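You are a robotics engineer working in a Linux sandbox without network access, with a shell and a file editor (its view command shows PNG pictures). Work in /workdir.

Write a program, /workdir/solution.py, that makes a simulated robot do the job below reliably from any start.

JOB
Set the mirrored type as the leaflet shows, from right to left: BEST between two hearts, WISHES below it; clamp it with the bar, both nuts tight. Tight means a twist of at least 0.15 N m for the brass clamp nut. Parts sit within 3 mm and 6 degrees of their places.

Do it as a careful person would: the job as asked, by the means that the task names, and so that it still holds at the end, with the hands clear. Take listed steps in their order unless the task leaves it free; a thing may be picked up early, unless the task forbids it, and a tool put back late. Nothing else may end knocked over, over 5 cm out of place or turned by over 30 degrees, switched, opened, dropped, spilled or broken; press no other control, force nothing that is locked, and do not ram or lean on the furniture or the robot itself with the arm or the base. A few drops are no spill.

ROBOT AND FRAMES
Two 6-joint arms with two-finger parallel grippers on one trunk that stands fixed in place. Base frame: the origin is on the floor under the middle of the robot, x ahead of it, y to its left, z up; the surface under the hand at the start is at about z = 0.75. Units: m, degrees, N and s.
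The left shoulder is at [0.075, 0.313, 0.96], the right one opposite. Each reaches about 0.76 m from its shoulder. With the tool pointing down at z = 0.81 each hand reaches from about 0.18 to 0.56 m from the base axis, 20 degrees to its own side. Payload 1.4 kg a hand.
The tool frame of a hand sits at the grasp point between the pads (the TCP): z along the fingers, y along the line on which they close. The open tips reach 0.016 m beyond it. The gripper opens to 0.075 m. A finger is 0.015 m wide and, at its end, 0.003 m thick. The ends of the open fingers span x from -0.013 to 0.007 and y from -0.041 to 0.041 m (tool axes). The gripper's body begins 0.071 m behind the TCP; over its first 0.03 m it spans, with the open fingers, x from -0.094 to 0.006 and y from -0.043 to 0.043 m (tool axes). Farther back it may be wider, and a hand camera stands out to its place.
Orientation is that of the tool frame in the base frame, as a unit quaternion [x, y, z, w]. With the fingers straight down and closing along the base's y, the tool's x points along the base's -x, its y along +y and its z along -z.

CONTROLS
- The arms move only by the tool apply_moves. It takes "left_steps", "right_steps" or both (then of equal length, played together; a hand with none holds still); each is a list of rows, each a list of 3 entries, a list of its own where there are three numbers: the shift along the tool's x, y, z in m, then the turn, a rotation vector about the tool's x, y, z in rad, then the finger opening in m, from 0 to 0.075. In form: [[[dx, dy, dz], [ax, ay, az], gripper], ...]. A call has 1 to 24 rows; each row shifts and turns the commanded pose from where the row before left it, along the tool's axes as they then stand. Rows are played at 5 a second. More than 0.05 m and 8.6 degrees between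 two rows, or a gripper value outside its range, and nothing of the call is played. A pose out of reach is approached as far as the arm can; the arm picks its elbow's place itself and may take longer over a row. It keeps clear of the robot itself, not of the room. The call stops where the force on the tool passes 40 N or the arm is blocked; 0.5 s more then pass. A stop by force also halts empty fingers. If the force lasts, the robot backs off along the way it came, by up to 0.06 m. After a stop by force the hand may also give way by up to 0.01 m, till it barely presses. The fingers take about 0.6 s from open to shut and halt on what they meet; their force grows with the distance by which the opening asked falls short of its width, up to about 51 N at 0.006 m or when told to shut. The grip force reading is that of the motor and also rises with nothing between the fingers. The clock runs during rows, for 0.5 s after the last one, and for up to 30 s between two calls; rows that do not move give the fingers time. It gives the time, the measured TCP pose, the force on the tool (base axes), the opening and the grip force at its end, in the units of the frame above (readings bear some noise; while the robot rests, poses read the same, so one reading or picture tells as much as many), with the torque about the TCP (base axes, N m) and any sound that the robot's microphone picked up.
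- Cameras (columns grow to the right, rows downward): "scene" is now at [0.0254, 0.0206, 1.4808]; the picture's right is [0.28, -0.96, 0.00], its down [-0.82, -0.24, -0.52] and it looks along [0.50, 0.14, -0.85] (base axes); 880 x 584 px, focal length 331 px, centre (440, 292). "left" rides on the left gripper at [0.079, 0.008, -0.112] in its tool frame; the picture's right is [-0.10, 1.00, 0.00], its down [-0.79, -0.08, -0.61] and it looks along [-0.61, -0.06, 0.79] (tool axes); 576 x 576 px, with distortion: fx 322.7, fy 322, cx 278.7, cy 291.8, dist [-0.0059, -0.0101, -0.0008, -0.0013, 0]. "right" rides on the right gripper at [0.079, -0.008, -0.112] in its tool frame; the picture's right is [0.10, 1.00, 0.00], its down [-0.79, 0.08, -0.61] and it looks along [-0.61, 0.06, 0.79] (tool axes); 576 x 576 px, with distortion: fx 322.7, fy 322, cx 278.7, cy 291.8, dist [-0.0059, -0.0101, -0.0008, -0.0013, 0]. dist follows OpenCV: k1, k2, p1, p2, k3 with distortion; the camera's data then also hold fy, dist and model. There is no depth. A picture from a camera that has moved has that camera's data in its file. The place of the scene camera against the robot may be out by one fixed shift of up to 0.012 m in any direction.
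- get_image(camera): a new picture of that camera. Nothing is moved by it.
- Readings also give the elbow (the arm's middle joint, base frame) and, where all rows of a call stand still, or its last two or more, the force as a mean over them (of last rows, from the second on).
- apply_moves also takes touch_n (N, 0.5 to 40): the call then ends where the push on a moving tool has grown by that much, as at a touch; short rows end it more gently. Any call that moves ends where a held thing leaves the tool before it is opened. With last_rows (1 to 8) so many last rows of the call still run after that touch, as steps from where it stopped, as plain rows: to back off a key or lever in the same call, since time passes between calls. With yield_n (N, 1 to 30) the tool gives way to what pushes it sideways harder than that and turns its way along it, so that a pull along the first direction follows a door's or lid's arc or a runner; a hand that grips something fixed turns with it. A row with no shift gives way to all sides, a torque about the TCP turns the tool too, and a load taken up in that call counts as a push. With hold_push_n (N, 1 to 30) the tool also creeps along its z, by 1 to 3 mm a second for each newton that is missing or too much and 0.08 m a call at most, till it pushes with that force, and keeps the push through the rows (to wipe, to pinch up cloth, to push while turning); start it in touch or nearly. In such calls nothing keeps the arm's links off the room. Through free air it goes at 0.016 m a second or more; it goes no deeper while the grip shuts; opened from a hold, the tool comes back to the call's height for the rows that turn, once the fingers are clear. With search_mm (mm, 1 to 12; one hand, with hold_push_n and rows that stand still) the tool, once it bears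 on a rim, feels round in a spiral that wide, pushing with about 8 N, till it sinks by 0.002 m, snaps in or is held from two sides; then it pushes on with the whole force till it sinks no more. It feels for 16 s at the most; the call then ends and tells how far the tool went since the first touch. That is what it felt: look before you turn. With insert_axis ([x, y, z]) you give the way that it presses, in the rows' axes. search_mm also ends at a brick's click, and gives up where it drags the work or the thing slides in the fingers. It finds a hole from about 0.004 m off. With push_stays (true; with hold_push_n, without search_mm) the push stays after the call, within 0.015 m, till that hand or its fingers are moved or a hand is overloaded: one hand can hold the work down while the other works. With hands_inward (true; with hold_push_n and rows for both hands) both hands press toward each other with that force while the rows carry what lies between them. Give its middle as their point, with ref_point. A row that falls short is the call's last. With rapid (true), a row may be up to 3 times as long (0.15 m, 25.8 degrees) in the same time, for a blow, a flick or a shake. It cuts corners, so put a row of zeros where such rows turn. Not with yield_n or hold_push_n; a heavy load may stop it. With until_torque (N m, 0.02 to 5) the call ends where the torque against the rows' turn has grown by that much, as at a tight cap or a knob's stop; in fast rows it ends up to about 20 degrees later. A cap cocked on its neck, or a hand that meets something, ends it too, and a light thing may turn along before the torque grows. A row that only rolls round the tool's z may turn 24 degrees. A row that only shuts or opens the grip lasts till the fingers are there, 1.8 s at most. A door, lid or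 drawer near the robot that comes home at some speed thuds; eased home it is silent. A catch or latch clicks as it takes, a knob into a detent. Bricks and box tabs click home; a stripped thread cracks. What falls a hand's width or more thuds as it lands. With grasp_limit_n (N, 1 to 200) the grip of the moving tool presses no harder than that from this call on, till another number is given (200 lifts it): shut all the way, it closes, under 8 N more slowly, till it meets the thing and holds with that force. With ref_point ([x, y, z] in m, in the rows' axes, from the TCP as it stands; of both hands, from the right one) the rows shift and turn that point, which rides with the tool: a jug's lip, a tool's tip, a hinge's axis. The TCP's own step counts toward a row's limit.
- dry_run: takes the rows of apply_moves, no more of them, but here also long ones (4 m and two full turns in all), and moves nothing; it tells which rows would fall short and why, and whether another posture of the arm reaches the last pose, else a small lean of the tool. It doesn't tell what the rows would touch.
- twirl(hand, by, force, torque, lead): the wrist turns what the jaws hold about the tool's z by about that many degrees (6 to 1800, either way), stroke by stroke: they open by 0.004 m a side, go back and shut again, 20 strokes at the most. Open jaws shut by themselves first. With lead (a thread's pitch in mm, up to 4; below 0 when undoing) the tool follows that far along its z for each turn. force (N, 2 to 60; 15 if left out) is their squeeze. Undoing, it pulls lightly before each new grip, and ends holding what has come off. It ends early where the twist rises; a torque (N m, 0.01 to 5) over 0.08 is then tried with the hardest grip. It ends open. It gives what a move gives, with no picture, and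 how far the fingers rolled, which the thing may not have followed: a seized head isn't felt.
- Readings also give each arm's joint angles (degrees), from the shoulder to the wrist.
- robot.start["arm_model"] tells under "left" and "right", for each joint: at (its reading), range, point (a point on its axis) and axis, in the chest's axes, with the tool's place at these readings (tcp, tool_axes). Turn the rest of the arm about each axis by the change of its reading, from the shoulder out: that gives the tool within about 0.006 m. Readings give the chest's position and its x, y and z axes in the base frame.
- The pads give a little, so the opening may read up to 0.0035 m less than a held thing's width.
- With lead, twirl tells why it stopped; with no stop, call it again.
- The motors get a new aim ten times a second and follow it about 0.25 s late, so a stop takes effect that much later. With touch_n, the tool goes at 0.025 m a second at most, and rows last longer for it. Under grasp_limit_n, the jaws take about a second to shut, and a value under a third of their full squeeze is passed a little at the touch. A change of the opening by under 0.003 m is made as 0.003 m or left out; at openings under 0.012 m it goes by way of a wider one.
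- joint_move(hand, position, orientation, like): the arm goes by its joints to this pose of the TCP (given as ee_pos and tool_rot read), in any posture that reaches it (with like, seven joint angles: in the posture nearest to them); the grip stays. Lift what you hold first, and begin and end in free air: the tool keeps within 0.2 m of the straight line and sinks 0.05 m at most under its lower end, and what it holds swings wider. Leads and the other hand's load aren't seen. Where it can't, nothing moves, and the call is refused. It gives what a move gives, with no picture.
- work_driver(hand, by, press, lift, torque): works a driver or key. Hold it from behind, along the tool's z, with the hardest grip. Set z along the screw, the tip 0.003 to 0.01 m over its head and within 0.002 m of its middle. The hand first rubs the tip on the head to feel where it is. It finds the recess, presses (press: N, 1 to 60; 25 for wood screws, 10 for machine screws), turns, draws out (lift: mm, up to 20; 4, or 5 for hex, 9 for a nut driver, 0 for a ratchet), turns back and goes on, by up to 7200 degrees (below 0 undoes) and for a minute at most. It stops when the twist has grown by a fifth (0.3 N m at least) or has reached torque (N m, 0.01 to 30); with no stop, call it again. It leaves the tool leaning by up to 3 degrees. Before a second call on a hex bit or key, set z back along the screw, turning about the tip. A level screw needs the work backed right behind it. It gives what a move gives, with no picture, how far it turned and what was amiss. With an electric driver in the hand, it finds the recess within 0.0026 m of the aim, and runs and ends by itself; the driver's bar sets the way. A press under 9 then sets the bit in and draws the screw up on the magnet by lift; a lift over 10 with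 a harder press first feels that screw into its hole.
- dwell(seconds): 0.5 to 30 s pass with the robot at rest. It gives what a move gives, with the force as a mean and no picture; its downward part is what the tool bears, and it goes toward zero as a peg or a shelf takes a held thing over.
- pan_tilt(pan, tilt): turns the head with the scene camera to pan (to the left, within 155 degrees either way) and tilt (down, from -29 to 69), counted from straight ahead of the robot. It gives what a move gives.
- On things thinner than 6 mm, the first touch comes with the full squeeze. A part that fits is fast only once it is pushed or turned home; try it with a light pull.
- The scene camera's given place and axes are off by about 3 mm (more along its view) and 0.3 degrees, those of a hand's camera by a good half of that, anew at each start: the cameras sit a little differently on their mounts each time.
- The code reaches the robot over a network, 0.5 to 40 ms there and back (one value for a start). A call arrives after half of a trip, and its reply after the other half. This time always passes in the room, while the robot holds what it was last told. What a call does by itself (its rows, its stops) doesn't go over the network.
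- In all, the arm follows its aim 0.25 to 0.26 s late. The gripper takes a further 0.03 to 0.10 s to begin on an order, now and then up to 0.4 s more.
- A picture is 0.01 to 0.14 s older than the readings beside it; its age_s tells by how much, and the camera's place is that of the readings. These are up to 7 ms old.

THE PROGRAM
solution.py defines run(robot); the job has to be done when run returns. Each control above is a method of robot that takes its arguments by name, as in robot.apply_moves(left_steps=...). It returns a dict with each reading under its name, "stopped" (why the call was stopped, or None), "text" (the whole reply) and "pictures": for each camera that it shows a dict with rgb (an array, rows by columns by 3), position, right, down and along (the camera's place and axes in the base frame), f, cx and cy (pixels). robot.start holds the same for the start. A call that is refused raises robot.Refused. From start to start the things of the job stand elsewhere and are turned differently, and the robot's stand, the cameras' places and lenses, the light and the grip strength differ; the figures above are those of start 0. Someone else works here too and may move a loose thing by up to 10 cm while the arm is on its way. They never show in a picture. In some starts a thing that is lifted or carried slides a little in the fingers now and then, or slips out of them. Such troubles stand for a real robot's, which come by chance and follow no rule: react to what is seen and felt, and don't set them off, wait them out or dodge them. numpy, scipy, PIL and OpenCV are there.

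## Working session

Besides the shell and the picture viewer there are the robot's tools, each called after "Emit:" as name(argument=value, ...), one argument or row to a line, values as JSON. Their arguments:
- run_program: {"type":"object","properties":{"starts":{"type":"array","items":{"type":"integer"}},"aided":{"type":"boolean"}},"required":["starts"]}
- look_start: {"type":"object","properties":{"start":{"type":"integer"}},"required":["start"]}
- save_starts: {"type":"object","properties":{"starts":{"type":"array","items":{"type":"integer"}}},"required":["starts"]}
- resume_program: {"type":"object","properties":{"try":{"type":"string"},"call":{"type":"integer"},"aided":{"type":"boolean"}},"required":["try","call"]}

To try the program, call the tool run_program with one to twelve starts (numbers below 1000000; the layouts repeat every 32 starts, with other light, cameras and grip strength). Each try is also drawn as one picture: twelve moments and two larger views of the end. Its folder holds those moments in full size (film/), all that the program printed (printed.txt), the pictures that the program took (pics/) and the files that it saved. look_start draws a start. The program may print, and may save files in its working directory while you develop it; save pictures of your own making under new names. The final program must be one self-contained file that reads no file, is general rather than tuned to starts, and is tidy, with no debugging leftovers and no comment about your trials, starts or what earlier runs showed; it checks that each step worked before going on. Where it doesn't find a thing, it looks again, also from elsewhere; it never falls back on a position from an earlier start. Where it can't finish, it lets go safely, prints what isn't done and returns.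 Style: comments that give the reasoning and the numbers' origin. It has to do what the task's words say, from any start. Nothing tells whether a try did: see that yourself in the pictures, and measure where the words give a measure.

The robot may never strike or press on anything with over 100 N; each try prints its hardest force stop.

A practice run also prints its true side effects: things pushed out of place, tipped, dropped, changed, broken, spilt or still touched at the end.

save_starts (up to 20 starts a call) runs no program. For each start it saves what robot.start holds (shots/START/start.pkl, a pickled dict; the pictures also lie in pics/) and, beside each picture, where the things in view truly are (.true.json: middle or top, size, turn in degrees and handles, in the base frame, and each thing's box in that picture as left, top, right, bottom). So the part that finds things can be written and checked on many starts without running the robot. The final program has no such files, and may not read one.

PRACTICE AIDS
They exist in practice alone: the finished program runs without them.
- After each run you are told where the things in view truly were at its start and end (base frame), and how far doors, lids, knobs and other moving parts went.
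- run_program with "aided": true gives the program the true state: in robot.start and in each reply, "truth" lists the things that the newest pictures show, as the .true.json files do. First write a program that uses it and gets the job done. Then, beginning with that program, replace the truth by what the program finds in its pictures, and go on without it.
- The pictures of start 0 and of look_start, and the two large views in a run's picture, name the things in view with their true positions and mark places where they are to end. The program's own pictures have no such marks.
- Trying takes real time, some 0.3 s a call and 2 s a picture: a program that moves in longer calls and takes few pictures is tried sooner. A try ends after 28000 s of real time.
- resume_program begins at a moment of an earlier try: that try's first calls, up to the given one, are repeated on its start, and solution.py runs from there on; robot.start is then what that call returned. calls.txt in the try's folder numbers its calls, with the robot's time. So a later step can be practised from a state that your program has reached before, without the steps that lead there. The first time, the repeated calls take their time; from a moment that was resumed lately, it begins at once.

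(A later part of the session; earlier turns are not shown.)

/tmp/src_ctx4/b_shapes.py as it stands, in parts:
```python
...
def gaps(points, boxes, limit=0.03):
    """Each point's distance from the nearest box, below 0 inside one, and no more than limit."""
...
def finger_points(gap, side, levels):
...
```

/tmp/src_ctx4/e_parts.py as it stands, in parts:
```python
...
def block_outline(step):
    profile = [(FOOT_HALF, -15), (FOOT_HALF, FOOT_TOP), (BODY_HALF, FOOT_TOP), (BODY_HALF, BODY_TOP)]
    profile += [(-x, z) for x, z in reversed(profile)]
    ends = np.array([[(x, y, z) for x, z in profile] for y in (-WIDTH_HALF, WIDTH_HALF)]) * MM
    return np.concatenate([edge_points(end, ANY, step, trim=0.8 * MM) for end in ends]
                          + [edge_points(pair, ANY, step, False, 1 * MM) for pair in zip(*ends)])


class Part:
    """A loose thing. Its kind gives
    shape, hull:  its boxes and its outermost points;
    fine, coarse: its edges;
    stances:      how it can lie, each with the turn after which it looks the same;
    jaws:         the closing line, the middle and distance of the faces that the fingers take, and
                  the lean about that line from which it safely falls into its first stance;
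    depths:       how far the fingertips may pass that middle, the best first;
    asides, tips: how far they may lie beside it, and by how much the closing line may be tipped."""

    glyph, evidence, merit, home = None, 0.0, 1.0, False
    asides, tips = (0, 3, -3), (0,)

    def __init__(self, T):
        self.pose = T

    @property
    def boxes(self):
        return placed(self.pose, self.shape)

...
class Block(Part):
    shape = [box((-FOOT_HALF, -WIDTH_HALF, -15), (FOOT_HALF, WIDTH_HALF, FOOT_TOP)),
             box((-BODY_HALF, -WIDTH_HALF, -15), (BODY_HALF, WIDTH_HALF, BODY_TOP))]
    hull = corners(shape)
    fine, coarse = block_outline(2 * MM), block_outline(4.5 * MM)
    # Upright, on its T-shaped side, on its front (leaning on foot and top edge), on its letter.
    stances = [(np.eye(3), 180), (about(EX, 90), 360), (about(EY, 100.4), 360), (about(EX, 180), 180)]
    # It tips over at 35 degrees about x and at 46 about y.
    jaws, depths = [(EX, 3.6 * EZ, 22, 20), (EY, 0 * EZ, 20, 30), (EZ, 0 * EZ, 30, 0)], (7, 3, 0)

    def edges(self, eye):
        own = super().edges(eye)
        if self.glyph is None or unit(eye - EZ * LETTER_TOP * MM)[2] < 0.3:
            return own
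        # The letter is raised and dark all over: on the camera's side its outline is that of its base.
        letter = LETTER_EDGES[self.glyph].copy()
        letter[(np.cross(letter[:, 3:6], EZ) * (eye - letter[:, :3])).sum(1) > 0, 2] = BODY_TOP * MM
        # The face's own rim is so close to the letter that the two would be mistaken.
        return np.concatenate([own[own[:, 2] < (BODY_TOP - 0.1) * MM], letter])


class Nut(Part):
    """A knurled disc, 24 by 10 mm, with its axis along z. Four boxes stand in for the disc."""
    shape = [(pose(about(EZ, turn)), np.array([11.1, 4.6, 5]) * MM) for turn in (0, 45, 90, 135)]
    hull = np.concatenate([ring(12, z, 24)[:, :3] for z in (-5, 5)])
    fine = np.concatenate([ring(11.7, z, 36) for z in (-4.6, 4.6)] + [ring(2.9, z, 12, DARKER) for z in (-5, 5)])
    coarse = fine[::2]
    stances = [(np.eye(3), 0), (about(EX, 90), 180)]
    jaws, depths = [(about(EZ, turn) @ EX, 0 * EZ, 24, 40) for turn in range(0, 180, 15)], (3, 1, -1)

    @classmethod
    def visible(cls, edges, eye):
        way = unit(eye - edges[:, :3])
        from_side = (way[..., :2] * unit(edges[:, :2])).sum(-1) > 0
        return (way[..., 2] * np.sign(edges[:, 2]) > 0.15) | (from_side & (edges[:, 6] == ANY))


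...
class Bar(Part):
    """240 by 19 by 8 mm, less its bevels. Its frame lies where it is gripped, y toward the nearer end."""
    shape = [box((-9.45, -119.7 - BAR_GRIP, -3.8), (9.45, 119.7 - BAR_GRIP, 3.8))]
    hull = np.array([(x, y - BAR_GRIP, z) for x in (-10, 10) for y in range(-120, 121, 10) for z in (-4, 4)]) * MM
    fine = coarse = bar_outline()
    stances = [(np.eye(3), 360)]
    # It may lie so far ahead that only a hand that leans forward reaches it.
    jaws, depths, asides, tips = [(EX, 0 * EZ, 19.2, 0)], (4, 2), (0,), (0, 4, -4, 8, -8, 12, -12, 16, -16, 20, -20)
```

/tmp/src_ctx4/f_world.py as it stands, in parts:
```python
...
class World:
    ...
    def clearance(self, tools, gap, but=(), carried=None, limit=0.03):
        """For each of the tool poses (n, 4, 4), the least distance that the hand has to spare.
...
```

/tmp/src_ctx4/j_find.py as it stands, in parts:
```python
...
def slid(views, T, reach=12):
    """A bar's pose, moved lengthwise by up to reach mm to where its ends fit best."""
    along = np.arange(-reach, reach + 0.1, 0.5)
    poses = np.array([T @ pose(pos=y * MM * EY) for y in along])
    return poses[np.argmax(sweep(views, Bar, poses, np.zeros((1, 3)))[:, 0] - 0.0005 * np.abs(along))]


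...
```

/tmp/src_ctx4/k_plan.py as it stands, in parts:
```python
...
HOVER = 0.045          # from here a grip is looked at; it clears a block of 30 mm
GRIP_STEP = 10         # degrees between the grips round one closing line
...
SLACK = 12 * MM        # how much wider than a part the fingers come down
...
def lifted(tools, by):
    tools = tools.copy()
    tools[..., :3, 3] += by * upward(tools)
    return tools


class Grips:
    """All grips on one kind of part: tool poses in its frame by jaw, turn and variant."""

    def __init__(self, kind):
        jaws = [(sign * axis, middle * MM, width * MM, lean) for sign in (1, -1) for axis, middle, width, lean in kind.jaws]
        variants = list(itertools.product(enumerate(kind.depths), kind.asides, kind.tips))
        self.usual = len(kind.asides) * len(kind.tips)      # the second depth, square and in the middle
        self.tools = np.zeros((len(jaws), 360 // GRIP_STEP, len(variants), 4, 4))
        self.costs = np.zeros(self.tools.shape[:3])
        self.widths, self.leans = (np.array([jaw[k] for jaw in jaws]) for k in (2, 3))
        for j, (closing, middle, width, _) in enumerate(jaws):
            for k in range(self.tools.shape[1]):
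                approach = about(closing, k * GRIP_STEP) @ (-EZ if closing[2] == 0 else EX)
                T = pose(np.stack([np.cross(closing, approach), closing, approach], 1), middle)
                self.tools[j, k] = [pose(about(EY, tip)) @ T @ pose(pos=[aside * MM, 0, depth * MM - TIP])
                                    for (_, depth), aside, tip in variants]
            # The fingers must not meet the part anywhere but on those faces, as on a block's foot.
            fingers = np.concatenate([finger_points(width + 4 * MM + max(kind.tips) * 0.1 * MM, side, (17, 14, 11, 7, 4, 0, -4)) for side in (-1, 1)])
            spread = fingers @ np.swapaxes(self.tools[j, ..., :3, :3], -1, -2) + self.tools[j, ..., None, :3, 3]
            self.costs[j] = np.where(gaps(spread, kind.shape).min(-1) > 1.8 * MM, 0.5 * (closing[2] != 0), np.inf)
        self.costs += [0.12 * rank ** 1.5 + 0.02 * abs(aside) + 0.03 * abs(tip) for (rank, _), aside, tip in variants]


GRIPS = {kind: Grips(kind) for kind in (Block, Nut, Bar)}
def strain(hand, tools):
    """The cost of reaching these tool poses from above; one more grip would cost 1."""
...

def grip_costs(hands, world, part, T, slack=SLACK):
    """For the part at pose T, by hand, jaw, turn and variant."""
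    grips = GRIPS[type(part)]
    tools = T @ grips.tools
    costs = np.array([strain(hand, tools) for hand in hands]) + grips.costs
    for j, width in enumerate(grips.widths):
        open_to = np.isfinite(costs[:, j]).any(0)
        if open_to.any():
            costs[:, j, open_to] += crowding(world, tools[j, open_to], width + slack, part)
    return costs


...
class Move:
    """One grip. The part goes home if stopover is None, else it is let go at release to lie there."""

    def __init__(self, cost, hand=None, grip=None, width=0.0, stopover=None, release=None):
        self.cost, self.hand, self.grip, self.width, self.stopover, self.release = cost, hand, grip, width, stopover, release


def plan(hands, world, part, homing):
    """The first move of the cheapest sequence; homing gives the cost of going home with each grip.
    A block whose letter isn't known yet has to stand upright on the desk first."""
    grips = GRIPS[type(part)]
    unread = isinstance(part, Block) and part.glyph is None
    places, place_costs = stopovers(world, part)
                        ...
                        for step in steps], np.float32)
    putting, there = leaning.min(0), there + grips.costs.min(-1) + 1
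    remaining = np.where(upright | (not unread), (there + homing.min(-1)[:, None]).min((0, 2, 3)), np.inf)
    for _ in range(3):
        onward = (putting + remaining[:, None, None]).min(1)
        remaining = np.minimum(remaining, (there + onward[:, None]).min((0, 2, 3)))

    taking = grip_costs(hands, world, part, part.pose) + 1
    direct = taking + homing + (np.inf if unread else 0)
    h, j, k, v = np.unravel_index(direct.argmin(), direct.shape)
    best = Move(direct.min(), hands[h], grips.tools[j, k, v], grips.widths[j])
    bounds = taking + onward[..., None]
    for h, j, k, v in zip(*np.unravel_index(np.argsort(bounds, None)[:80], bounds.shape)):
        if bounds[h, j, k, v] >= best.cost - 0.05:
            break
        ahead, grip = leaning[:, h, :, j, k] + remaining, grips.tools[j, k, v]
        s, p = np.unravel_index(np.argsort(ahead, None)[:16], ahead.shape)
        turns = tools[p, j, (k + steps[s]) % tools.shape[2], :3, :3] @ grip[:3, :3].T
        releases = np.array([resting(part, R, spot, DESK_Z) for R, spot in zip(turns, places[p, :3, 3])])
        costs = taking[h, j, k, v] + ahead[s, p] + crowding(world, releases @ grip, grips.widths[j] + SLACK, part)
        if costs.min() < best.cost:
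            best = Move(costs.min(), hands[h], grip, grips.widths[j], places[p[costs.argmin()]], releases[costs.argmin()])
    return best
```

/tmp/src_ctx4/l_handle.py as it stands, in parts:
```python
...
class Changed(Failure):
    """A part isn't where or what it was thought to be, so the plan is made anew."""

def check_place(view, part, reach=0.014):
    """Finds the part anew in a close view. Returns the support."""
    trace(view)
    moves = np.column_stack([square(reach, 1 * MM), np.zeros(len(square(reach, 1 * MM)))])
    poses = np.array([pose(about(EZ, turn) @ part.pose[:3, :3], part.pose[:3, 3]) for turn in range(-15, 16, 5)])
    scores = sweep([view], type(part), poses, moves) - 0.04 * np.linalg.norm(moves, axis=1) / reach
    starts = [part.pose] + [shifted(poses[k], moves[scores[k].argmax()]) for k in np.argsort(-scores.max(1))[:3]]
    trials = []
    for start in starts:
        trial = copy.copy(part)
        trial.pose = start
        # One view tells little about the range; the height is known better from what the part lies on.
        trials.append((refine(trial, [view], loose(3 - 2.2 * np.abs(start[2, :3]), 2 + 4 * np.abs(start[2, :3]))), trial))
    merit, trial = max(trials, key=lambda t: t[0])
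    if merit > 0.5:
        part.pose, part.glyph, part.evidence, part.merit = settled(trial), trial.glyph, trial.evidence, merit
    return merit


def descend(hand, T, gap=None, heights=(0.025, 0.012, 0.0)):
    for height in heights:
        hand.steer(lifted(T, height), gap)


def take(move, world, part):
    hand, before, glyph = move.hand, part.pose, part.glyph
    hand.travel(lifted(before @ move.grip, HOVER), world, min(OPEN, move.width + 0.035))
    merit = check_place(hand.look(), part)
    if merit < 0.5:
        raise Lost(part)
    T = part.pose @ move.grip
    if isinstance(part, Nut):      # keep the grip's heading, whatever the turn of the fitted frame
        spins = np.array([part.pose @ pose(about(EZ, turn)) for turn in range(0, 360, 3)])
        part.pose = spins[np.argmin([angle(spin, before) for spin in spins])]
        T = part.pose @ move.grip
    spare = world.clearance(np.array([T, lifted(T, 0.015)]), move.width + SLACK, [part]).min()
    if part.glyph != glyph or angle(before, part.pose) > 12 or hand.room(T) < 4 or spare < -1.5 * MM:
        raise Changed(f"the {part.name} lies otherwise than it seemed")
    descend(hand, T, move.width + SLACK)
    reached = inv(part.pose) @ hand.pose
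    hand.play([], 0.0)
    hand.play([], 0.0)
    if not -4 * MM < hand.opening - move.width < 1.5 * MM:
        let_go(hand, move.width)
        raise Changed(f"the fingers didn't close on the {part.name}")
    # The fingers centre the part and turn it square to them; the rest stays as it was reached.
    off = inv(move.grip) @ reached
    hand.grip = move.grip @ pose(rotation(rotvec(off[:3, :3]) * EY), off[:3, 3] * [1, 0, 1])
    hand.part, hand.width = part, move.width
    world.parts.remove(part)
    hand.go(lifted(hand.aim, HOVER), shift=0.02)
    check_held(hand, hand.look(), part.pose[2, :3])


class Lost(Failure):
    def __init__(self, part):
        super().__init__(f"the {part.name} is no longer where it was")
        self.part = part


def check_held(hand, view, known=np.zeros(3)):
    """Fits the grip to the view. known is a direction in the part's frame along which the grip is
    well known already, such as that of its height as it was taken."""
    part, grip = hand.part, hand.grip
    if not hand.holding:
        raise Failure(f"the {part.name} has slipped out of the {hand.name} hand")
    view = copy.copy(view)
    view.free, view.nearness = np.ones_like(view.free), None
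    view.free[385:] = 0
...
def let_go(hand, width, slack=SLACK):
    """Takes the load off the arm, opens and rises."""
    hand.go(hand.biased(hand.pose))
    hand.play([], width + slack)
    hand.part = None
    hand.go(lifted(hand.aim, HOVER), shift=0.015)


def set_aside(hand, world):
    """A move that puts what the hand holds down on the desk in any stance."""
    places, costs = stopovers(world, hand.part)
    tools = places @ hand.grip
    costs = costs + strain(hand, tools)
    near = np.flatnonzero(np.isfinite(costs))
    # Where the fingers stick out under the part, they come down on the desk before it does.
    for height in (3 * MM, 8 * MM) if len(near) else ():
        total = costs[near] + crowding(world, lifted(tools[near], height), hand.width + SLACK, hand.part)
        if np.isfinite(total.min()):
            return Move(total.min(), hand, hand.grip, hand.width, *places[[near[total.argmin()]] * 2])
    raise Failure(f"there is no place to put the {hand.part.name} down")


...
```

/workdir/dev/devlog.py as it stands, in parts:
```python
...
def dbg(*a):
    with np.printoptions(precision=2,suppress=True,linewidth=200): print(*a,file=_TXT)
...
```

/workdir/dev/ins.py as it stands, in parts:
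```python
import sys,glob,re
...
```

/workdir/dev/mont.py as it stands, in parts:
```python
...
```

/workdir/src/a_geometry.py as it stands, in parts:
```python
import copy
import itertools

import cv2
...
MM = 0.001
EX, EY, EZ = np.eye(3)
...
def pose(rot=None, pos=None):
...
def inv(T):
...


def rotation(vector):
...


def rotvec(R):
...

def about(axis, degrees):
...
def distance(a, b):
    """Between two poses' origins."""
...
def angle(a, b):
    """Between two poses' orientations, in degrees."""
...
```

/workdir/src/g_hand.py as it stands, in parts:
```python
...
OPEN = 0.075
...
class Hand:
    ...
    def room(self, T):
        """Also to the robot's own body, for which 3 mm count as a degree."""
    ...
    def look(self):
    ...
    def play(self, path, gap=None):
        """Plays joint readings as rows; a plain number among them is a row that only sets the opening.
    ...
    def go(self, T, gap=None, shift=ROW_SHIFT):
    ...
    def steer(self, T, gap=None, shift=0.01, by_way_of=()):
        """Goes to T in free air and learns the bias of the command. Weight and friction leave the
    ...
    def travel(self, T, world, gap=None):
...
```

```bash
cd /workdir && cp -r src /tmp/src_ctx5 && cd dev && python3 ins.py 017 bad | head -70; cat sum.sh; cat t52.py | head -50; cat t53.py | head -50
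```

```text
0 k4  T L     0.75|  3.1  -2.4  -2.9 | -3.7   2.8  -5.2 | -1.7  -1.0  -2.2 r -0.5   0.3   0.2 | -0.2  -0.3   4.0   2.4
0 k4  T L     0.78|  1.6  -2.5  -2.7 | -4.2   3.0  -3.6 | -3.0  -1.0  -4.5 r -0.9   0.1  -0.2 | -0.3   0.3   1.3   0.6
      2 SET 4 [('t', [0, 0, 0], 0, -89.0)]
0 k5  heart L 0.72|  2.5  -1.4  -3.0 | -2.4   4.8  -4.9 | -1.2   1.9  -6.2 r -0.3   0.3   0.4 | -0.5   2.1  -0.1   2.1
0 k5  heart L 0.72|  1.5  -1.3  -4.4 | -2.2   5.8  -7.5 | -1.4   2.5  -7.3 r  0.2   0.7   0.5 | -0.4   2.0  -0.2   1.9
      2 SET 5 [('heart', [-1, 1, 0], 0, -89.0)]
0 k10 E L     0.74|  3.3  -2.2   3.0 | -3.9   5.3  -0.7 | -1.9   3.7   2.7 r  0.5   0.2   0.3 | -0.1   3.6   8.6   1.3
0 k10 E L     0.79|  3.1  -2.4  -1.1 | -4.2   4.2  -3.7 | -1.9   1.4   0.2 r -0.1   0.8   0.3 |  0.1   1.8   7.0   2.2
0 k10 E L     0.79|  2.0  -1.1  -3.0 | -4.9   2.8  -2.3 | -2.8  -0.3  -0.8 r -0.4   0.8   0.5 | -0.2   1.2   6.1   2.3
      6 FAIL: the E block didn't go into its pocket
0 k10 E L     0.77|  2.8  -3.5  -2.8 | -4.6   2.6  -3.3 | -2.7  -0.3  -2.2 r -0.6   0.4   0.4 | -0.1   0.4   4.6   2.2
0 k10 E L     0.77|  0.3  -1.6  -4.2 | -4.2   2.8  -7.0 | -2.7  -0.2  -3.2 r -0.9   0.8   0.4 | -0.3   0.4   4.6   2.3
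0 k10 E L     0.77|  1.0  -1.0  -3.8 | -5.0   2.3  -4.2 | -2.7  -0.9  -4.2 r -0.3   1.3   0.3 |  0.1   0.8   1.9   0.4
      3 SET 10 [('e', [-1, 1, 0], 0, -90.0)]
0 k11 S L     0.77|  2.3  -1.7  -3.5 | -3.8   3.3  -3.4 | -1.7  -0.3  -2.2 r -0.6   0.6   0.6 |  0.1   0.6   4.4   1.9
0 k11 S L     0.76|  2.7  -2.8  -3.4 | -4.3   3.8  -4.1 | -2.3   0.3  -3.1 r -1.0   1.2   0.3 | -0.1   0.6   4.1   1.7
0 k11 S L     0.76|  1.1  -0.3  -3.8 | -4.3   3.7  -4.5 | -2.6   0.2  -5.4 r  0.1   0.8   0.4 | -0.4  -0.1   2.4   1.4
      3 SET 11 [('s', [-1, 1, 0], 0, -90.0)]
14 k2  E L     0.67|  3.2  -1.8  -1.0 | -2.3   5.5  -3.1 |  0.2   2.8  -1.4 r  0.3   0.2   0.7 | -0.0   7.6   5.8   2.6
14 k2  E L     0.71|  2.9  -2.3  -1.2 | -2.7   7.1  -3.3 | -0.2   3.3  -1.6 r  0.6   0.5   0.5 |  0.0   6.3   5.8   3.0
14 k2  E L     0.71|  1.6  -0.2  -1.7 | -3.5   6.3  -3.7 | -1.2   2.1  -2.0 r  0.2   0.2   0.4 |  0.0   6.1   5.6   3.0
      4 SET 2 [('e', [-1, 0, 0], 0, -90.0)]
14 k4  T L     0.72|  3.7  -0.0   0.1 | -6.2   7.1  -1.7 | -3.9   3.4  -0.2 r  0.5   1.0   0.2 | -4.0   6.0   6.2   4.9
14 k4  T L     0.77|  1.6  -2.1  -1.2 |-12.1   8.4  -2.6 |-10.8   4.9  -0.0 r  0.9   2.5   0.4 | -9.9   7.5   6.6  10.1
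14 k4  T L     0.77|  2.1  -1.8  -0.2 | -9.4   8.7  -2.2 | -8.2   4.4  -0.1 r  0.3   1.7   0.8 | -7.9   7.1   6.2   8.1
      4 SET 4 [('t', [-1, 1, 0], 0, -90.0)]
14 k10 E L     0.77|  3.1  -2.6  -2.2 | -1.0   2.4  -3.4 | -0.4  -1.6  -0.7 r -0.8   0.5   0.2 | -0.1   0.8   5.8   3.4
14 k10 E L     0.78|  1.7  -0.7  -5.4 | -0.1   3.0  -6.5 |  0.5  -0.8  -0.6 r -0.9   0.4   0.2 | -0.1   1.1   6.0   3.4
14 k10 E L     0.79|  1.6  -0.3  -5.4 | -0.2   3.3  -6.6 | -0.2  -0.2  -1.6 r -0.7   0.4   0.2 | -0.1   1.1   6.1   3.4
      6 FAIL: the E block didn't go into its pocket
14 k11 S R     0.70|  1.6  -3.0  -2.3 | -4.9   4.6  -3.6 | -1.7   1.1  -5.9 r -0.2   0.6  -0.1 | -0.9   4.2   4.1   5.6
14 k11 S R     0.61|  4.6   8.6  -3.2 | -9.0  22.6  -1.9 | -3.5  16.1  -1.7 r  2.9   0.4   0.9 | -1.5  14.3   3.0  10.4
14 k11 S R     0.54|  3.4   4.8  -2.5 | -6.9   9.8  -1.5 | -2.0   3.8  -7.0 r  0.0  -0.1   0.7 | -0.2   3.5  -1.0   1.0
      3 FAIL: the right hand was stopped: stopped in row 3 (right hand): the h
2 k0  heart L 0.76|  2.4  -1.2  -1.4 |-13.2   8.6  -2.1 | -9.3   6.2  -1.1 r  1.1   1.7   0.8 | -9.5  10.5   5.3   9.9
2 k0  heart L 0.76|  2.1  -2.9  -1.4 | -4.7   9.8  -2.5 | -1.7   7.4  -0.8 r  1.1   0.7   0.5 | -0.6  11.1   5.3   3.6
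2 k0  heart L 0.74|  0.8  -0.8  -1.1 | -4.0  14.2  -3.5 | -1.3  11.6  -0.8 r  1.9   0.7   1.1 | -0.3  15.2   5.8   5.9
      4 SET 0 [('heart', [-1, 0, 0], 0, -90.0)]
2 k1  B L     0.72|  3.6  -1.9  -0.2 | -3.0   3.4  -1.9 | -1.7   2.4  -1.0 r -0.3   0.9   0.1 | -0.6   7.6   5.3   2.8
2 k1  B L     0.75|  2.0  -2.5  -0.9 | -8.6   2.2  -2.0 | -5.4  -0.0  -0.9 r -0.2   1.2   0.3 | -4.8   5.8   6.1   6.1
2 k1  B L     0.75|  2.4  -0.6  -0.0 | -6.4   1.8  -1.3 | -5.2   0.7  -0.3 r -0.9   1.1   0.0 | -4.1   3.7   6.2   6.1
      4 SET 1 [('b', [0, 0, 0], 0, -90.0)]
2 k2  E L     0.74|  1.9  -0.7  -1.4 | -3.9  11.1  -4.4 | -0.9   8.5  -1.9 r  1.3   0.6   0.7 | -0.3  13.4   5.2   3.8
2 k2  E L     0.72|  3.7  -3.3  -3.3 | -2.1  -0.2  -4.9 | -0.1  -2.4  -6.7 r -0.7   0.4   0.0 | -0.1  -1.1   1.0   1.5
      2 SET 2 [('e', [-1, 0, 0], 0, -90.0)]
2 k3  S R     0.76|  3.2  -3.9  -2.1 |-33.3  22.1  -0.2 |-14.7   8.2   1.6 r  1.4   2.1   1.2 |-13.8   7.5   6.4  16.6
2 k3  S R     0.69|  3.2  -2.3  -0.5 |-24.4  21.2   1.0 |-17.5  16.0   2.9 r  2.4   2.2   1.9 |-16.1  16.4   6.6  21.4
2 k3  S R     0.70|  3.3  -0.0  -0.3 | -6.8   7.3  -1.3 | -2.4   3.0  -4.4 r  0.2  -0.2  -0.0 | -0.0  -0.3  -0.2   0.3
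      3 SET 3 [('s', [0, 0, 0], 0, -91.0)]
2 k7  I L     0.75|  3.5  -2.3  -0.1 | -5.8   4.6  -1.0 | -4.3   2.2   0.2 r  0.3   1.0   0.4 | -3.8   5.7   6.7   4.3
2 k7  I L     0.76|  1.4  -3.6  -2.2 | -3.4   0.2  -3.3 | -0.5  -1.7  -5.3 r -0.4   0.7  -0.2 | -0.4  -0.3   1.1   1.1
      2 SET 7 [('i', [0, 0, 0], 0, 90.0)]
2 k11 S L     0.77|  1.8  -3.1  -1.8 | -3.3   1.0  -2.2 | -1.2  -2.3  -1.6 r -1.1   0.5   0.2 | -0.0   0.8   5.3   2.2
2 k11 S L     0.76|  2.3  -2.2  -1.9 | -2.0   2.6  -2.5 | -0.1   0.1  -5.0 r -0.4   0.2   0.2 | -0.3   0.6   1.5   0.5
      2 SET 11 [('s', [-1, 1, 0], 0, -90.0)]
7 k3  S R     0.74|  2.1  -2.5  -4.4 |-29.4  23.5   0.1 | -2.1  -0.7  -0.0 r  0.3   0.8  -0.2 | -3.8   0.7   6.2   6.5
7 k3  S R     0.75|  1.9  -3.6  -6.6 | -1.4   1.4  -6.5 |  0.1  -2.3  -6.7 r -0.4  -0.5  -0.3 | -0.5   0.7  -0.5   0.5
      2 SET 3 [('s', [0, 1, 0], 0, -90.0)]
7 k5  heart L 0.65|  5.3  -3.0   3.7 |  3.3   1.6   2.4 |  5.0  -1.7   5.0 r -1.7  -0.8  -0.1 |  4.2  -0.5  11.3   4.9
7 k5  heart L 0.68|  3.1  -3.1   1.9 | -2.4  -0.1   0.6 | -0.2  -3.3   3.0 r -2.3   1.0  -0.3 | -0.3  -1.5   9.0   0.2
7 k5  heart L 0.76|  5.2  -1.7   1.2 |  3.9   2.3   0.1 |  5.0  -1.0   2.4 r -1.3  -1.0   0.1 |  4.3   0.1   8.9   5.1
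      4 FAIL: the left hand was stopped: stopped in row 3 (left hand): the hel
first time [27, 44]
#!/bin/sh
# sum.sh RUNPREFIX : counts per start
for d in /workdir/runs/$1*; do f=$d/dev.txt; echo "$(basename $d) moves $(grep -c '^##' $f) tries $(grep -c verdict $f) set $(grep -c SET $f) changed $(grep -c changed $f) fail $(grep -c FAIL $f) $(tail -1 $f | cut -c1-80)"; done
from lib import *
from t35 import offline_hands
for run in ('014_start1','014_start3'):
    R,C,TR=dataset(run);V=[mkview(r) for r in R];W=World(C);hands=offline_hands(run)
    bar=Bar(C@bar_between(np.array([.096,.12,0]),np.array([.096,-.12,0])));W.parts.append(bar)
    sp=desk_grid(C,(-.23,.16),(-.39,.39));l=apply(inv(C),sp);sp=sp[~((l[:,0]>.11)&(l[:,1]>.17))]
    discover(V,W,sp)
    p=max([p for p in W.parts if isinstance(p,Block)],key=lambda p:(inv(C)@p.pose)[0,3])
    print(run,p.name,p.merit,(inv(C)@p.pose)[:3,3]*1000,p.pose[:3,:3].T)
    print([(q.name,((inv(C)@q.pose)[:2,3]*1000).round().tolist()) for q in W.parts if distance(q.pose,p.pose)<.1])
    g=GRIPS[Block];tools=p.pose@g.tools
    for h in hands:
        for j in range(6):
            t=tools[j,:,g.usual];room=np.minimum(h.room(t),h.room(lifted(t,HOVER)));r0=h.room(t)
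            for k in range(36):
                if t[k,2,2]<-0.3 and r0[k]>-5:
                    sp_=[W.clearance(lifted(tools[j,k],by),g.widths[j]+SLACK,[p],limit=.012)*1000 for by in (0,.012,.026,HOVER)]
                    print(h.name,j,k,'z',t[k,:3,2],'room %.0f %.0f'%(r0[k],room[k]),'own',np.isfinite(g.costs[j,k]).sum(),'spare',np.min(sp_,0).round(0))
from lib import *
def warmth(part,views):
    vals=[]
    for v in showing(views,part.pose[:3,3]):
        px=v.project(apply(part.pose,part.hull*0.7));ok=v.sees(px)
        if ok.sum()>3: vals.append(np.percentile(v.sample(v.channels,px[ok][None])[0,:,1],60))
    return np.median(vals)
true=[];
for run in SURVEYS:
    R,C,TR=dataset(run);V=[mkview(r) for r in R];W=World(C);log=[]
    W.parts.append(Bar(C@bar_between(np.array([.096,.12,0]),np.array([.096,-.12,0]))))
    sp=desk_grid(C,(-.23,.16),(-.39,.39));l=apply(inv(C),sp);sp=sp[~((l[:,0]>.11)&(l[:,1]>.17))]
    discover(V,W,sp,log);out=[];good=[]
    for b,c,m,p,ap in log:
        if p is None or not ap or m<.45: continue
        t=min(TR,key=lambda t:np.linalg.norm(t['p']-p.pose[:3,3]));d=np.linalg.norm(p.pose[:3,3]-t['p'])
        if d<.008: good.append((warmth(p,V),m,isinstance(p,Nut)))
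        else: out.append('%s m%.2f w%.2f %s'%(p.name,m,warmth(p,V),((inv(C)@p.pose)[:2,3]*1000).round().astype(int).tolist()))
    g=np.array(good);print(run,len(g),'warm blocks %.2f-%.2f'%(g[g[:,2]==0,0].min(),g[g[:,2]==0,0].max()),'nuts',g[g[:,2]==1,0],'min merit %.2f'%g[:,1].min(),out)
for s in range(32):
    for c in ('scene','left','right'):
        for t in json.load(open(f'/workdir/shots/{s}/pics/000_{c}.true.json'))['things']:
            if t['name'] in ('letter a type block','letter f type block','letter n type block') and t.get('tilt',0)>5: print(s,t)
```

```bash
cd /workdir && cat dev/t35.py; cat dev/lib.py; cat dev/show.py; cat dev/x_nut.py; ls dev dev/cache
```

```text
from lib import *
import types
def offline_hands(run):
    R=load_views(run);s=int(run.split('start')[1])%32
    st=pickle.load(open(f'/workdir/shots/{s}/start.pkl','rb'));rb=types.SimpleNamespace(start=st);hs=[Hand(rb,n) for n in HANDS]
    for h in hs: h.errors=[r for r in R if r['hand']==h.name][-1]['errors']
    return hs
if __name__=='__main__':
  for run in ['014_start'+a for a in sys.argv[1:]] or SURVEYS:
    R,C,TR=dataset(run);V=[mkview(r) for r in R];W=World(C);hands=offline_hands(run)
    W.behind+=placed(C,[box((84,-122,-20),(108,122,8))])
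    sp=desk_grid(C,(-.23,.16),(-.39,.39));l=apply(inv(C),sp);sp=sp[~((l[:,0]>.11)&(l[:,1]>.15))]
    discover(V,W,sp);out=[];t0=time.time();n=0
    for p in W.parts:
        if isinstance(p,Block) and p.glyph is None:
            t=min(TR,key=lambda t:np.linalg.norm(t['p']-p.pose[:3,3]));p.glyph=t['short'].upper() if len(t['short'])==1 else t['short'];out.append('?'+p.glyph)
    for k in range(12):
        s=''
        for _ in range(5):
            c=[p for p in W.parts if p.glyph==TEXT[k] and not p.home];n+=len(c)
            if not c: s+='none';break
            m,p=min(((plan(hands,W,p,setting_costs(hands,W,p,k)),p) for p in c),key=lambda m:m[0].cost)
            if not np.isfinite(m.cost): s+='INF';W.parts.remove(p);break
            s+='%s%.1f'%(m.hand.name[0],m.cost)
            if m.stopover is None: p.pose=C@seat(k);p.home=True;s+='(%d)'%np.degrees(np.arcsin((p.pose@m.grip)[2,0]));break
            p.pose=m.stopover
        out.append(s)
    print(run,C[:2,3],'%.2fs'%((time.time()-t0)/n),' '.join(out))
import glob as _g
for _f in sorted(_g.glob('/workdir/src/*.py')): exec(compile(open(_f).read(),_f,'exec'))
import pickle,json,sys,time,glob,os
from mont import mont
np.set_printoptions(precision=2,suppress=True,linewidth=170)
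def load_views(run):
    out=[]
    with open(glob.glob(f'/workdir/runs/{run}/views.pkl')[0],'rb') as f:
        while True:
            try: out.append(pickle.load(f))
            except EOFError: return out
def mkview(r):
    g=r['given']
    v=View(dict(rgb=cv2.imdecode(r['png'],1)[...,::-1].copy(),f=r['focal'][0],fy=r['focal'][1],cx=r['centre'][0]+.5,cy=r['centre'][1]+.5,dist=r['dist'],right=g[:3,0],down=g[:3,1],along=g[:3,2],position=g[:3,3]),r['camera'])
    v.tool=r['tool'];v.q=r['q'];v.rec=r
    hide_hand(v,r['gap'])
    return v
def canvas(v,s=2): return cv2.resize(v.rgb[...,::-1],None,fx=s,fy=s,interpolation=cv2.INTER_CUBIC)
def dots(im,v,P,col=(0,255,0),s=2,r=1):
    for p in v.project(P).reshape(-1,2): cv2.circle(im,tuple(np.rint((p+.5)*s-.5).astype(int).tolist()),r,col,-1) if r else im.__setitem__(tuple(np.clip(np.rint((p[::-1]+.5)*s-.5).astype(int),0,np.array(im.shape[:2])-1)),col)
    return im
def load_all(path):
    out=[]
    with open(path,'rb') as f:
        while True:
            try: out.append(pickle.load(f))
            except EOFError: return out
CH=np.array([(.455,.04),(.505,.04),(.505,-.01),(.505,-.11),(.505,.09),(.455,.09),(.555,-.06)])
def dataset(run):
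    R=load_views(run);C=pickle.load(open(f'/workdir/runs/{run}/C.pkl','rb'))['C']
    off=np.append(C[:2,3]-CH[np.argmin(np.linalg.norm(CH-C[:2,3],axis=1))],0)
    T={}
    s=int(run.split('start')[1])%32
    ts=[t for c in ('scene','left','right') for t in json.load(open(f'/workdir/shots/{s}/pics/000_{c}.true.json'))['things']]+[t for r in R for t in r['truth'] or []]
    for t in ts:
        if 'size' in t and ('block' in t['name'] or 'nut' in t['name']):
            t=dict(t);t['p']=np.array(t['centre'])+off;t['short']=t['name'].replace(' type block','').replace('letter ','').replace('brass clamp ','')
            if not any(u['name']==t['name'] and np.linalg.norm(u['p']-t['p'])<.004 for u in T.values()): T[len(T)]=t
    return [r for r in R if r['tag']=='survey'],C,list(T.values())
SURVEYS=['014_start%d'%s for s in (0,1,2,3,4,5,6,7,8,10,13,14)]
from lib import *
# show.py run i,j,k [crop]  -> /tmp/a.png ; without indices lists tags
R=load_views(sys.argv[1])
if len(sys.argv)<3:
    last=None
    for i,r in enumerate(R):
        if (r['tag'],r['hand'])!=last: print(i,r['tag'],r['hand'][0],end=' | ');last=(r['tag'],r['hand'])
    print(len(R));sys.exit()
idx=[]
for a in sys.argv[2].split(','):
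    idx+=list(range(int(a.split(':')[0]),int(a.split(':')[1]))) if ':' in a else [int(a)]
mode=sys.argv[3] if len(sys.argv)>3 else 'top'
ims=[]
for i in idx:
    r=R[i];v=mkview(r);s=2 if mode=='zoom' else 1;im=canvas(v,s)
    for kind,T,glyph in r.get('parts',[]) if mode!='raw' else []:
        p=globals()[kind](T);p.glyph=glyph;E=p.edges(apply(inv(T),v.camera[:3,3]));P=apply(T,E[:,:3])
        if (apply(inv(v.camera),P)[:,2]>.03).all(): dots(im,v,P[v.sees(v.project(P),1)|(s==2)],(0,255,0),s,0)
    im=im[130*2:330*2,180*2:380*2] if mode=='zoom' else cv2.resize(im[:390],None,fx=.7,fy=.7,interpolation=cv2.INTER_AREA)
    cv2.putText(im,'%d %s'%(i,r['tag']),(3,14),0,.5,(0,255,255),1);ims.append(im)
while len(ims)%4 and len(ims)>4: ims.append(0*ims[0])
cv2.imwrite('/tmp/a.png',np.vstack([np.hstack(ims[k:k+4]) for k in range(0,len(ims),4)]))
def run(robot):
    job=dev_restore(robot,'/workdir/runs/024_start0/cp_tight1.pkl');W=job.world
    L,R=job.hands;R.parked=True;L.parked=False;job.busy=L;L.resync();L.bias=np.zeros(6)
    L.play([],0.038);L.go(lifted(L.aim,0.03),shift=.01)
    nut,other=sorted([p for p in W.parts if isinstance(p,Nut) and hasattr(p,'side')],key=lambda p:p.side)
    def probe(nut,height,plans):
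        hand,grip,length=choose_strokes(job.hands,W,nut);dbg('TURN',hand.name,length,grip[:3,2],grip[:3,3]*1000)
        job.use(hand);hand.tag='turn';world=W
        chase,gap=W.seen,0.038
        def tool(turn,lift=0.0): return chase@on_stud(nut.side,height+lift,-turn)@grip
        def at(turn,lift=0.0): return hand.joints(hand.biased(tool(turn,lift)))[0]
        def turned(): return wrap(-heading((inv(chase)@hand.pose@inv(grip))[:3,0])-length/2)+length/2
        def note_(tag):
            dbg('   '+tag,'%.1f'%turned(),((inv(chase)@hand.pose@inv(grip))[:3,3]*1000-[0,nut.side*108,0]),'dq6 %.2f'%np.degrees(hand.q-inverse(hand.name,hand.command)[0])[5],'M',hand.reply[hand.name+'_ft_torque'][2],hand.opening,[t for t in truth(hand,'clamp') if abs(t[0][1]-108*nut.side)<9 or abs(t[0][1])<9],hand.reply.get('sound'))
        hand.travel(tool(0,30),world,gap)
        for lift in (18,10): hand.steer(tool(0,lift))
        chase=see_chase(hand.look(),world,hand)
        hand.steer(tool(0,4))
        for turns in plans:
            hand.play([at(0,2),at(0),at(0),0.0,0.0]);note_('grip');hand.look()
            last=0
            for t in turns:
                hand.play([at(x) for x in arc(last,t)[1:]]);last=t;note_('to %.1f'%t)
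                if hand.reply[hand.name+'_ft_torque'][2]>.55: break
            hand.look()
            hand.play([at(turned())])
            hand.steer(tool(0,4),gap,by_way_of=[tool(turn,5) for turn in arc(last,0)[:-1]])
        hand.play([gap]+hand.line(hand.aim,lifted(hand.aim,HOVER),0.015))
    probe(other,14.5,[[1.5,3,4.5,6,7.5,9,12,16]])
    probe(nut,15.5,[[3,30,60,90,120,150],[3,30,60,90,110,130,150],[2,4,6,10,20]])
    probe(other,14.5,[[1.5,3,4.5,6,7.5,9]])
    job.use(None)
dev:
build.py
cache
cache.stamp
devlog.py
glyph_means.pkl
ins.py
keep.sh
lib.py
mont.py
show.py
sum.sh
survey.py
t1.py
t10.py
t11.py
t12.py
t13.py
t14.py
t15.py
t16.py
t17.py
t18.py
t19.py
t2.py
t20.py
t21.py
t22.py
t23.py
t24.py
t25.py
t26.py
t27.py
t28.py
t29.py
t3.py
t30.py
t31.py
t32.py
t33.py
t34.py
t35.py
t36.py
t37.py
t38.py
t39.py
t4.py
t40.py
t41.py
t42.py
t43.py
t44.py
t45.py
t46.py
t47.py
t48.py
t49.py
t5.py
t50.py
t51.py
t52.py
t53.py
t6.py
t7.py
t8.py
t9.py
x_bar.py
x_collect.py
x_common.py
x_dry.py
x_grip.py
x_hyst.py
x_ins.py
x_ins2.py
x_ins3.py
x_main.py
x_nut.py
x_osc.py
x_stiff.py
x_survey.py
x_survey2.py

dev/cache:
0.1587_0.5024_1.0863_0.0263_0.0053_1.4790.pkl
0.1591_0.4962_1.1099_0.0254_0.0206_1.4808.pkl
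0.1638_0.4883_1.0854_0.0143_0.0015_1.4690.pkl
0.1727_0.4838_1.0848_0.0252_0.0138_1.4791.pkl
0.1811_0.4762_1.0849_0.0212_-0.0115_1.4750.pkl
0.1911_0.4612_1.0845_0.0330_-0.0165_1.4877.pkl
0.1953_0.1951_1.1277_0.0232_0.0078_1.4765.pkl
0.2065_0.1833_1.1133_0.0230_0.0064_1.4761.pkl
0.2175_0.1634_1.0870_0.0265_0.0016_1.4791.pkl
0.2198_0.1592_1.0863_0.0260_-0.0017_1.4786.pkl
0.2213_0.1503_1.0866_0.0352_0.0250_1.4932.pkl
0.2224_0.1531_1.1075_0.0278_-0.0009_1.4803.pkl
0.2229_0.1521_1.0857_0.0287_-0.0067_1.4816.pkl
0.2507_0.2241_1.0867_0.0258_0.0032_1.4784.pkl
```

```bash
cd /workdir && python3 - <<'EOF'
import re
def sub(path, old, new, count=1):
    s=open(path).read()
    assert s.count(old)>=1, (path, old)
    assert count!=1 or s.count(old)==1, (path, 'multiple', old)
    open(path,'w').write(s.replace(old,new))

# ---- parts
sub('src/a_geometry.py','import copy\nimport itertools\n','import collections\nimport copy\nimport itertools\n')
sub('src/e_parts.py','''class Part:
    """A loose thing. Its kind gives
    shape, hull:  its boxes and its outermost points;
    fine, coarse: its edges;
    stances:      how it can lie, each with the turn after which it looks the same;
    jaws:         the closing line, the middle and distance of the faces that the fingers take, and
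                  the lean about that line from which it safely falls into its first stance;
    depths:       how far the fingertips may pass that middle, the best first;
    asides, tips: how far they may lie beside it, and by how much the closing line may be tipped."""
''','''# Two faces that the fingers can take: the closing line, the faces' middle and distance, the lean about
# that line from which the part safely falls into its first stance, how far beside the middle the
# fingers may lie, and the cost of a poor hold.
Jaw = collections.namedtuple("Jaw", "closing middle width lean aside cost")


class Part:
    """A loose thing. Its kind gives
    shape, hull:  its boxes and its outermost points;
    fine, coarse: its edges;
    warmth:       the least log(red / blue) that it shows under any light;
    stances:      how it can lie, each with the turn after which it looks the same;
    jaws, depths: where it is gripped, and how far the fingertips pass a jaw's middle, the best first;
    asides, tips: how far they lie beside it, and by how much the closing line may be tipped."""
''')
sub('src/e_parts.py','''    fine, coarse = block_outline(2 * MM), block_outline(4.5 * MM)
''','''    fine, coarse, warmth = block_outline(2 * MM), block_outline(4.5 * MM), 0.25
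''')
sub('src/e_parts.py','''    jaws, depths = [(EX, 3.6 * EZ, 22, 20), (EY, 0 * EZ, 20, 30), (EZ, 0 * EZ, 30, 0)], (7, 3, 0)
''','''    jaws = [Jaw(EX, 3.6 * EZ, 22, 20, 6, 0), Jaw(EY, 0 * EZ, 20, 30, 3, 0), Jaw(EZ, 0 * EZ, 30, 0, 3, 0.5),
            Jaw(EX, -11 * EZ, 29.8, 20, 3, 0.4)]
    depths, asides = (7, 3, 0), (0, 3, -3, 6, -6)
''')
sub('src/e_parts.py','''    coarse = fine[::2]
''','''    coarse, warmth = fine[::2], 0.8
''')
sub('src/e_parts.py','''[(about(EZ, turn) @ EX, 0 * EZ, 24, 40) for turn in range(0, 180, 15)], (3, 1, -1)''','''[Jaw(about(EZ, turn) @ EX, 0 * EZ, 24, 40, 3, 0) for turn in range(0, 180, 15)], (3, 1, -1)''')
sub('src/e_parts.py','''    jaws, depths, asides, tips = [(EX, 0 * EZ, 19.2, 0)], (4, 2), (0,), (0, 4, -4, 8, -8, 12, -12, 16, -16, 20, -20)''',
'''    jaws, depths, asides, tips = [Jaw(EX, 0 * EZ, 19.2, 0, 0, 0)], (4, 2), (0,), (0, 4, -4, 8, -8, 12, -12, 16, -16, 20, -20)''')

# ---- grips
sub('src/k_plan.py','''        jaws = [(sign * axis, middle * MM, width * MM, lean) for sign in (1, -1) for axis, middle, width, lean in kind.jaws]
''','''        jaws = [jaw._replace(closing=sign * jaw.closing) for sign in (1, -1) for jaw in kind.jaws]
''')
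sub('src/k_plan.py','''        self.widths, self.leans = (np.array([jaw[k] for jaw in jaws]) for k in (2, 3))
        for j, (closing, middle, width, _) in enumerate(jaws):
            for k in range(self.tools.shape[1]):
                approach = about(closing, k * GRIP_STEP) @ (-EZ if closing[2] == 0 else EX)
                T = pose(np.stack([np.cross(closing, approach), closing, approach], 1), middle)
''','''        self.widths, self.leans = np.array([jaw.width * MM for jaw in jaws]), np.array([jaw.lean for jaw in jaws])
        for j, jaw in enumerate(jaws):
            for k in range(self.tools.shape[1]):
                approach = about(jaw.closing, k * GRIP_STEP) @ (-EZ if jaw.closing[2] == 0 else EX)
                T = pose(np.stack([np.cross(jaw.closing, approach), jaw.closing, approach], 1), jaw.middle * MM)
''')
sub('src/k_plan.py','''            fingers = np.concatenate([finger_points(width + 4 * MM + max(kind.tips) * 0.1 * MM, side, (17, 14, 11, 7, 4, 0, -4)) for side in (-1, 1)])
            spread = fingers @ np.swapaxes(self.tools[j, ..., :3, :3], -1, -2) + self.tools[j, ..., None, :3, 3]
            self.costs[j] = np.where(gaps(spread, kind.shape).min(-1) > 1.8 * MM, 0.5 * (closing[2] != 0), np.inf)
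''','''            clear = finger_room(self.tools[j], self.widths[j] + (4 + 0.1 * max(kind.tips)) * MM, kind.shape) > 1.8 * MM
            self.costs[j] = np.where(clear & [abs(aside) <= jaw.aside for _, aside, _ in variants], jaw.cost, np.inf)
''')
sub('src/k_plan.py','''class Grips:''','''def finger_room(tools, gap, boxes):
    """The distance between the fingers' ends, taken closely, and the boxes."""
    fingers = np.concatenate([finger_points(gap, side, range(17, -14, -3)) for side in (-1, 1)])
    return gaps(fingers @ np.swapaxes(tools[..., :3, :3], -1, -2) + tools[..., None, :3, 3], boxes, 0.01).min(-1)


class Grips:''')
sub('src/k_plan.py','''    costs = np.array([strain(hand, tools) for hand in hands]) + grips.costs
    for j, width in enumerate(grips.widths):''','''    costs = np.array([strain(hand, tools) for hand in hands]) + grips.costs + besides
    for j, width in enumerate(grips.widths):''')
sub('src/k_plan.py','''def grip_costs(hands, world, part, T, slack=SLACK):
    """For the part at pose T, by hand, jaw, turn and variant."""''','''def grip_costs(hands, world, part, T, slack=SLACK, besides=0.0):
    """For the part at pose T, by hand, jaw, turn and variant, on top of the costs besides."""''')
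sub('src/k_plan.py','''    """One grip. The part goes home if stopover is None, else it is let go at release to lie there."""

    def __init__(self, cost, hand=None, grip=None, width=0.0, stopover=None, release=None):
        self.cost, self.hand, self.grip, self.width, self.stopover, self.release = cost, hand, grip, width, stopover, release


def plan(hands, world, part, homing):
    """The first move of the cheapest sequence; homing gives the cost of going home with each grip.
    A block whose letter isn't known yet has to stand upright on the desk first."""
    grips = GRIPS[type(part)]
''','''    """One grip. The fingers come down at approach and turn the part square to them, which gives grip.
    The part goes home if stopover is None, else it is let go at release to lie there."""

    def __init__(self, cost, hand, approach, grip, width, stopover=None, release=None):
        self.cost, self.hand, self.approach, self.grip, self.width = cost, hand, approach, grip, width
        self.stopover, self.release = stopover, release


def plan(hands, world, part, homing, direct=True):
    """The first move of the cheapest sequence; homing gives the cost of going home with each grip.
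    A block whose letter isn't known yet has to stand upright on the desk first."""
    grips = GRIPS[type(part)]
    squared = np.repeat(grips.tools[:, :, ::len(part.tips)], len(part.tips), 2)
''')
sub('src/k_plan.py','''    direct = taking + homing + (np.inf if unread else 0)
    h, j, k, v = np.unravel_index(direct.argmin(), direct.shape)
    best = Move(direct.min(), hands[h], grips.tools[j, k, v], grips.widths[j])
''','''    costs = taking + homing + (0 if direct and not unread else np.inf)
    h, j, k, v = np.unravel_index(costs.argmin(), costs.shape)
    best = Move(costs.min(), hands[h], grips.tools[j, k, v], squared[j, k, v], grips.widths[j])
''')
sub('src/k_plan.py','''leaning[:, h, :, j, k] + remaining, grips.tools[j, k, v]''','''leaning[:, h, :, j, k] + remaining, squared[j, k, v]''')
sub('src/k_plan.py','''            best = Move(costs.min(), hands[h], grip, grips.widths[j], places[p[costs.argmin()]], releases[costs.argmin()])''',
'''            best = Move(costs.min(), hands[h], grips.tools[j, k, v], grip, grips.widths[j],
                        places[p[costs.argmin()]], releases[costs.argmin()])''')

# ---- handle
sub('src/l_handle.py','''    trials = []
    for start in starts:''','''    if isinstance(part, Bar):      # its long edges fit as well after it has been moved lengthwise
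        starts.append(slid([view], part.pose, 110))
    trials = []
    for start in starts:''')
s=open('src/l_handle.py').read()
a=s.index('def take(');b=s.index('def check_held')
s=s[:a]+'''def take(move, world, part):
    hand, before, glyph = move.hand, part.pose, part.glyph
    hand.travel(lifted(before @ move.approach, HOVER), world, min(OPEN, move.width + 0.035))
    if check_place(hand.look(), part) < 0.5:
        raise Lost(part)
    if isinstance(part, Nut):      # keep the grip's heading, whatever the turn of the fitted frame
        spins = np.array([part.pose @ pose(about(EZ, turn)) for turn in range(0, 360, 3)])
        part.pose = spins[np.argmin([angle(spin, before) for spin in spins])]
    T = part.pose @ move.approach
    spare = world.clearance(np.array([T, lifted(T, 0.015)]), move.width + SLACK, [part]).min()
    if (part.glyph != glyph or angle(before, part.pose) > 12 or distance(before, part.pose) > 0.02
            or hand.room(T) < 4 or spare < -1.5 * MM):
        raise Changed(f"the {part.name} lies otherwise than it seemed")
    descend(hand, T, move.width + SLACK)
    if distance(hand.pose, T) > 3 * MM:
        hand.steer(T)
    off = inv(T) @ hand.pose
    dbg('   reached', off[:3, 3] * 1000)
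    if distance(hand.pose, T) > 4 * MM:      # the fingers have come down on something
        raise Lost(part)
    hand.play([0.0, 0.0])
    hand.play([])
    if not -4 * MM < hand.opening - move.width < 1.5 * MM:
        dbg('   opening', hand.opening)
        let_go(hand, max(move.width, hand.opening))
        raise Lost(part)
    # The fingers centre the part and turn it square to them; the rest stays as it was reached.
    hand.grip = move.grip @ pose(rotation(rotvec(off[:3, :3]) * EY), off[:3, 3] * [1, 0, 1])
    hand.part, hand.width = part, move.width
    world.parts.remove(part)
    hand.go(lifted(hand.aim, HOVER), shift=0.02)
    check_held(hand, hand.look(), part.pose[2, :3])


'''+s[b:]
s=s.replace('''def check_place(view''','''class Lost(Failure):
    def __init__(self, part):
        super().__init__(f"the {part.name} isn't where it should be")
        self.part = part


def check_place(view''')
s=s.replace('Move(total.min(), hand, hand.grip, hand.width,','Move(total.min(), hand, hand.grip, hand.grip, hand.width,')
open('src/l_handle.py','w').write(s)
EOF
grep -n "floor(" src/*.py
```

```text
src/f_world.py:26:    def floor(self, point):
src/i_survey.py:10:    targets = spots[np.unique(np.floor(spots[:, :2] / 0.06), axis=0, return_index=True)[1]]
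src/j_find.py:151:    floors = [(z, np.eye(3)) for z in {world.floor(spot + [dx, dy, 0]) for dx, dy in square(0.7 * reach, 0.7 * reach)}]
src/l_handle.py:138:    T = resting(part, T[:3, :3], move.release[:3, 3], world.floor(move.release[:3, 3])) @ hand.grip
```

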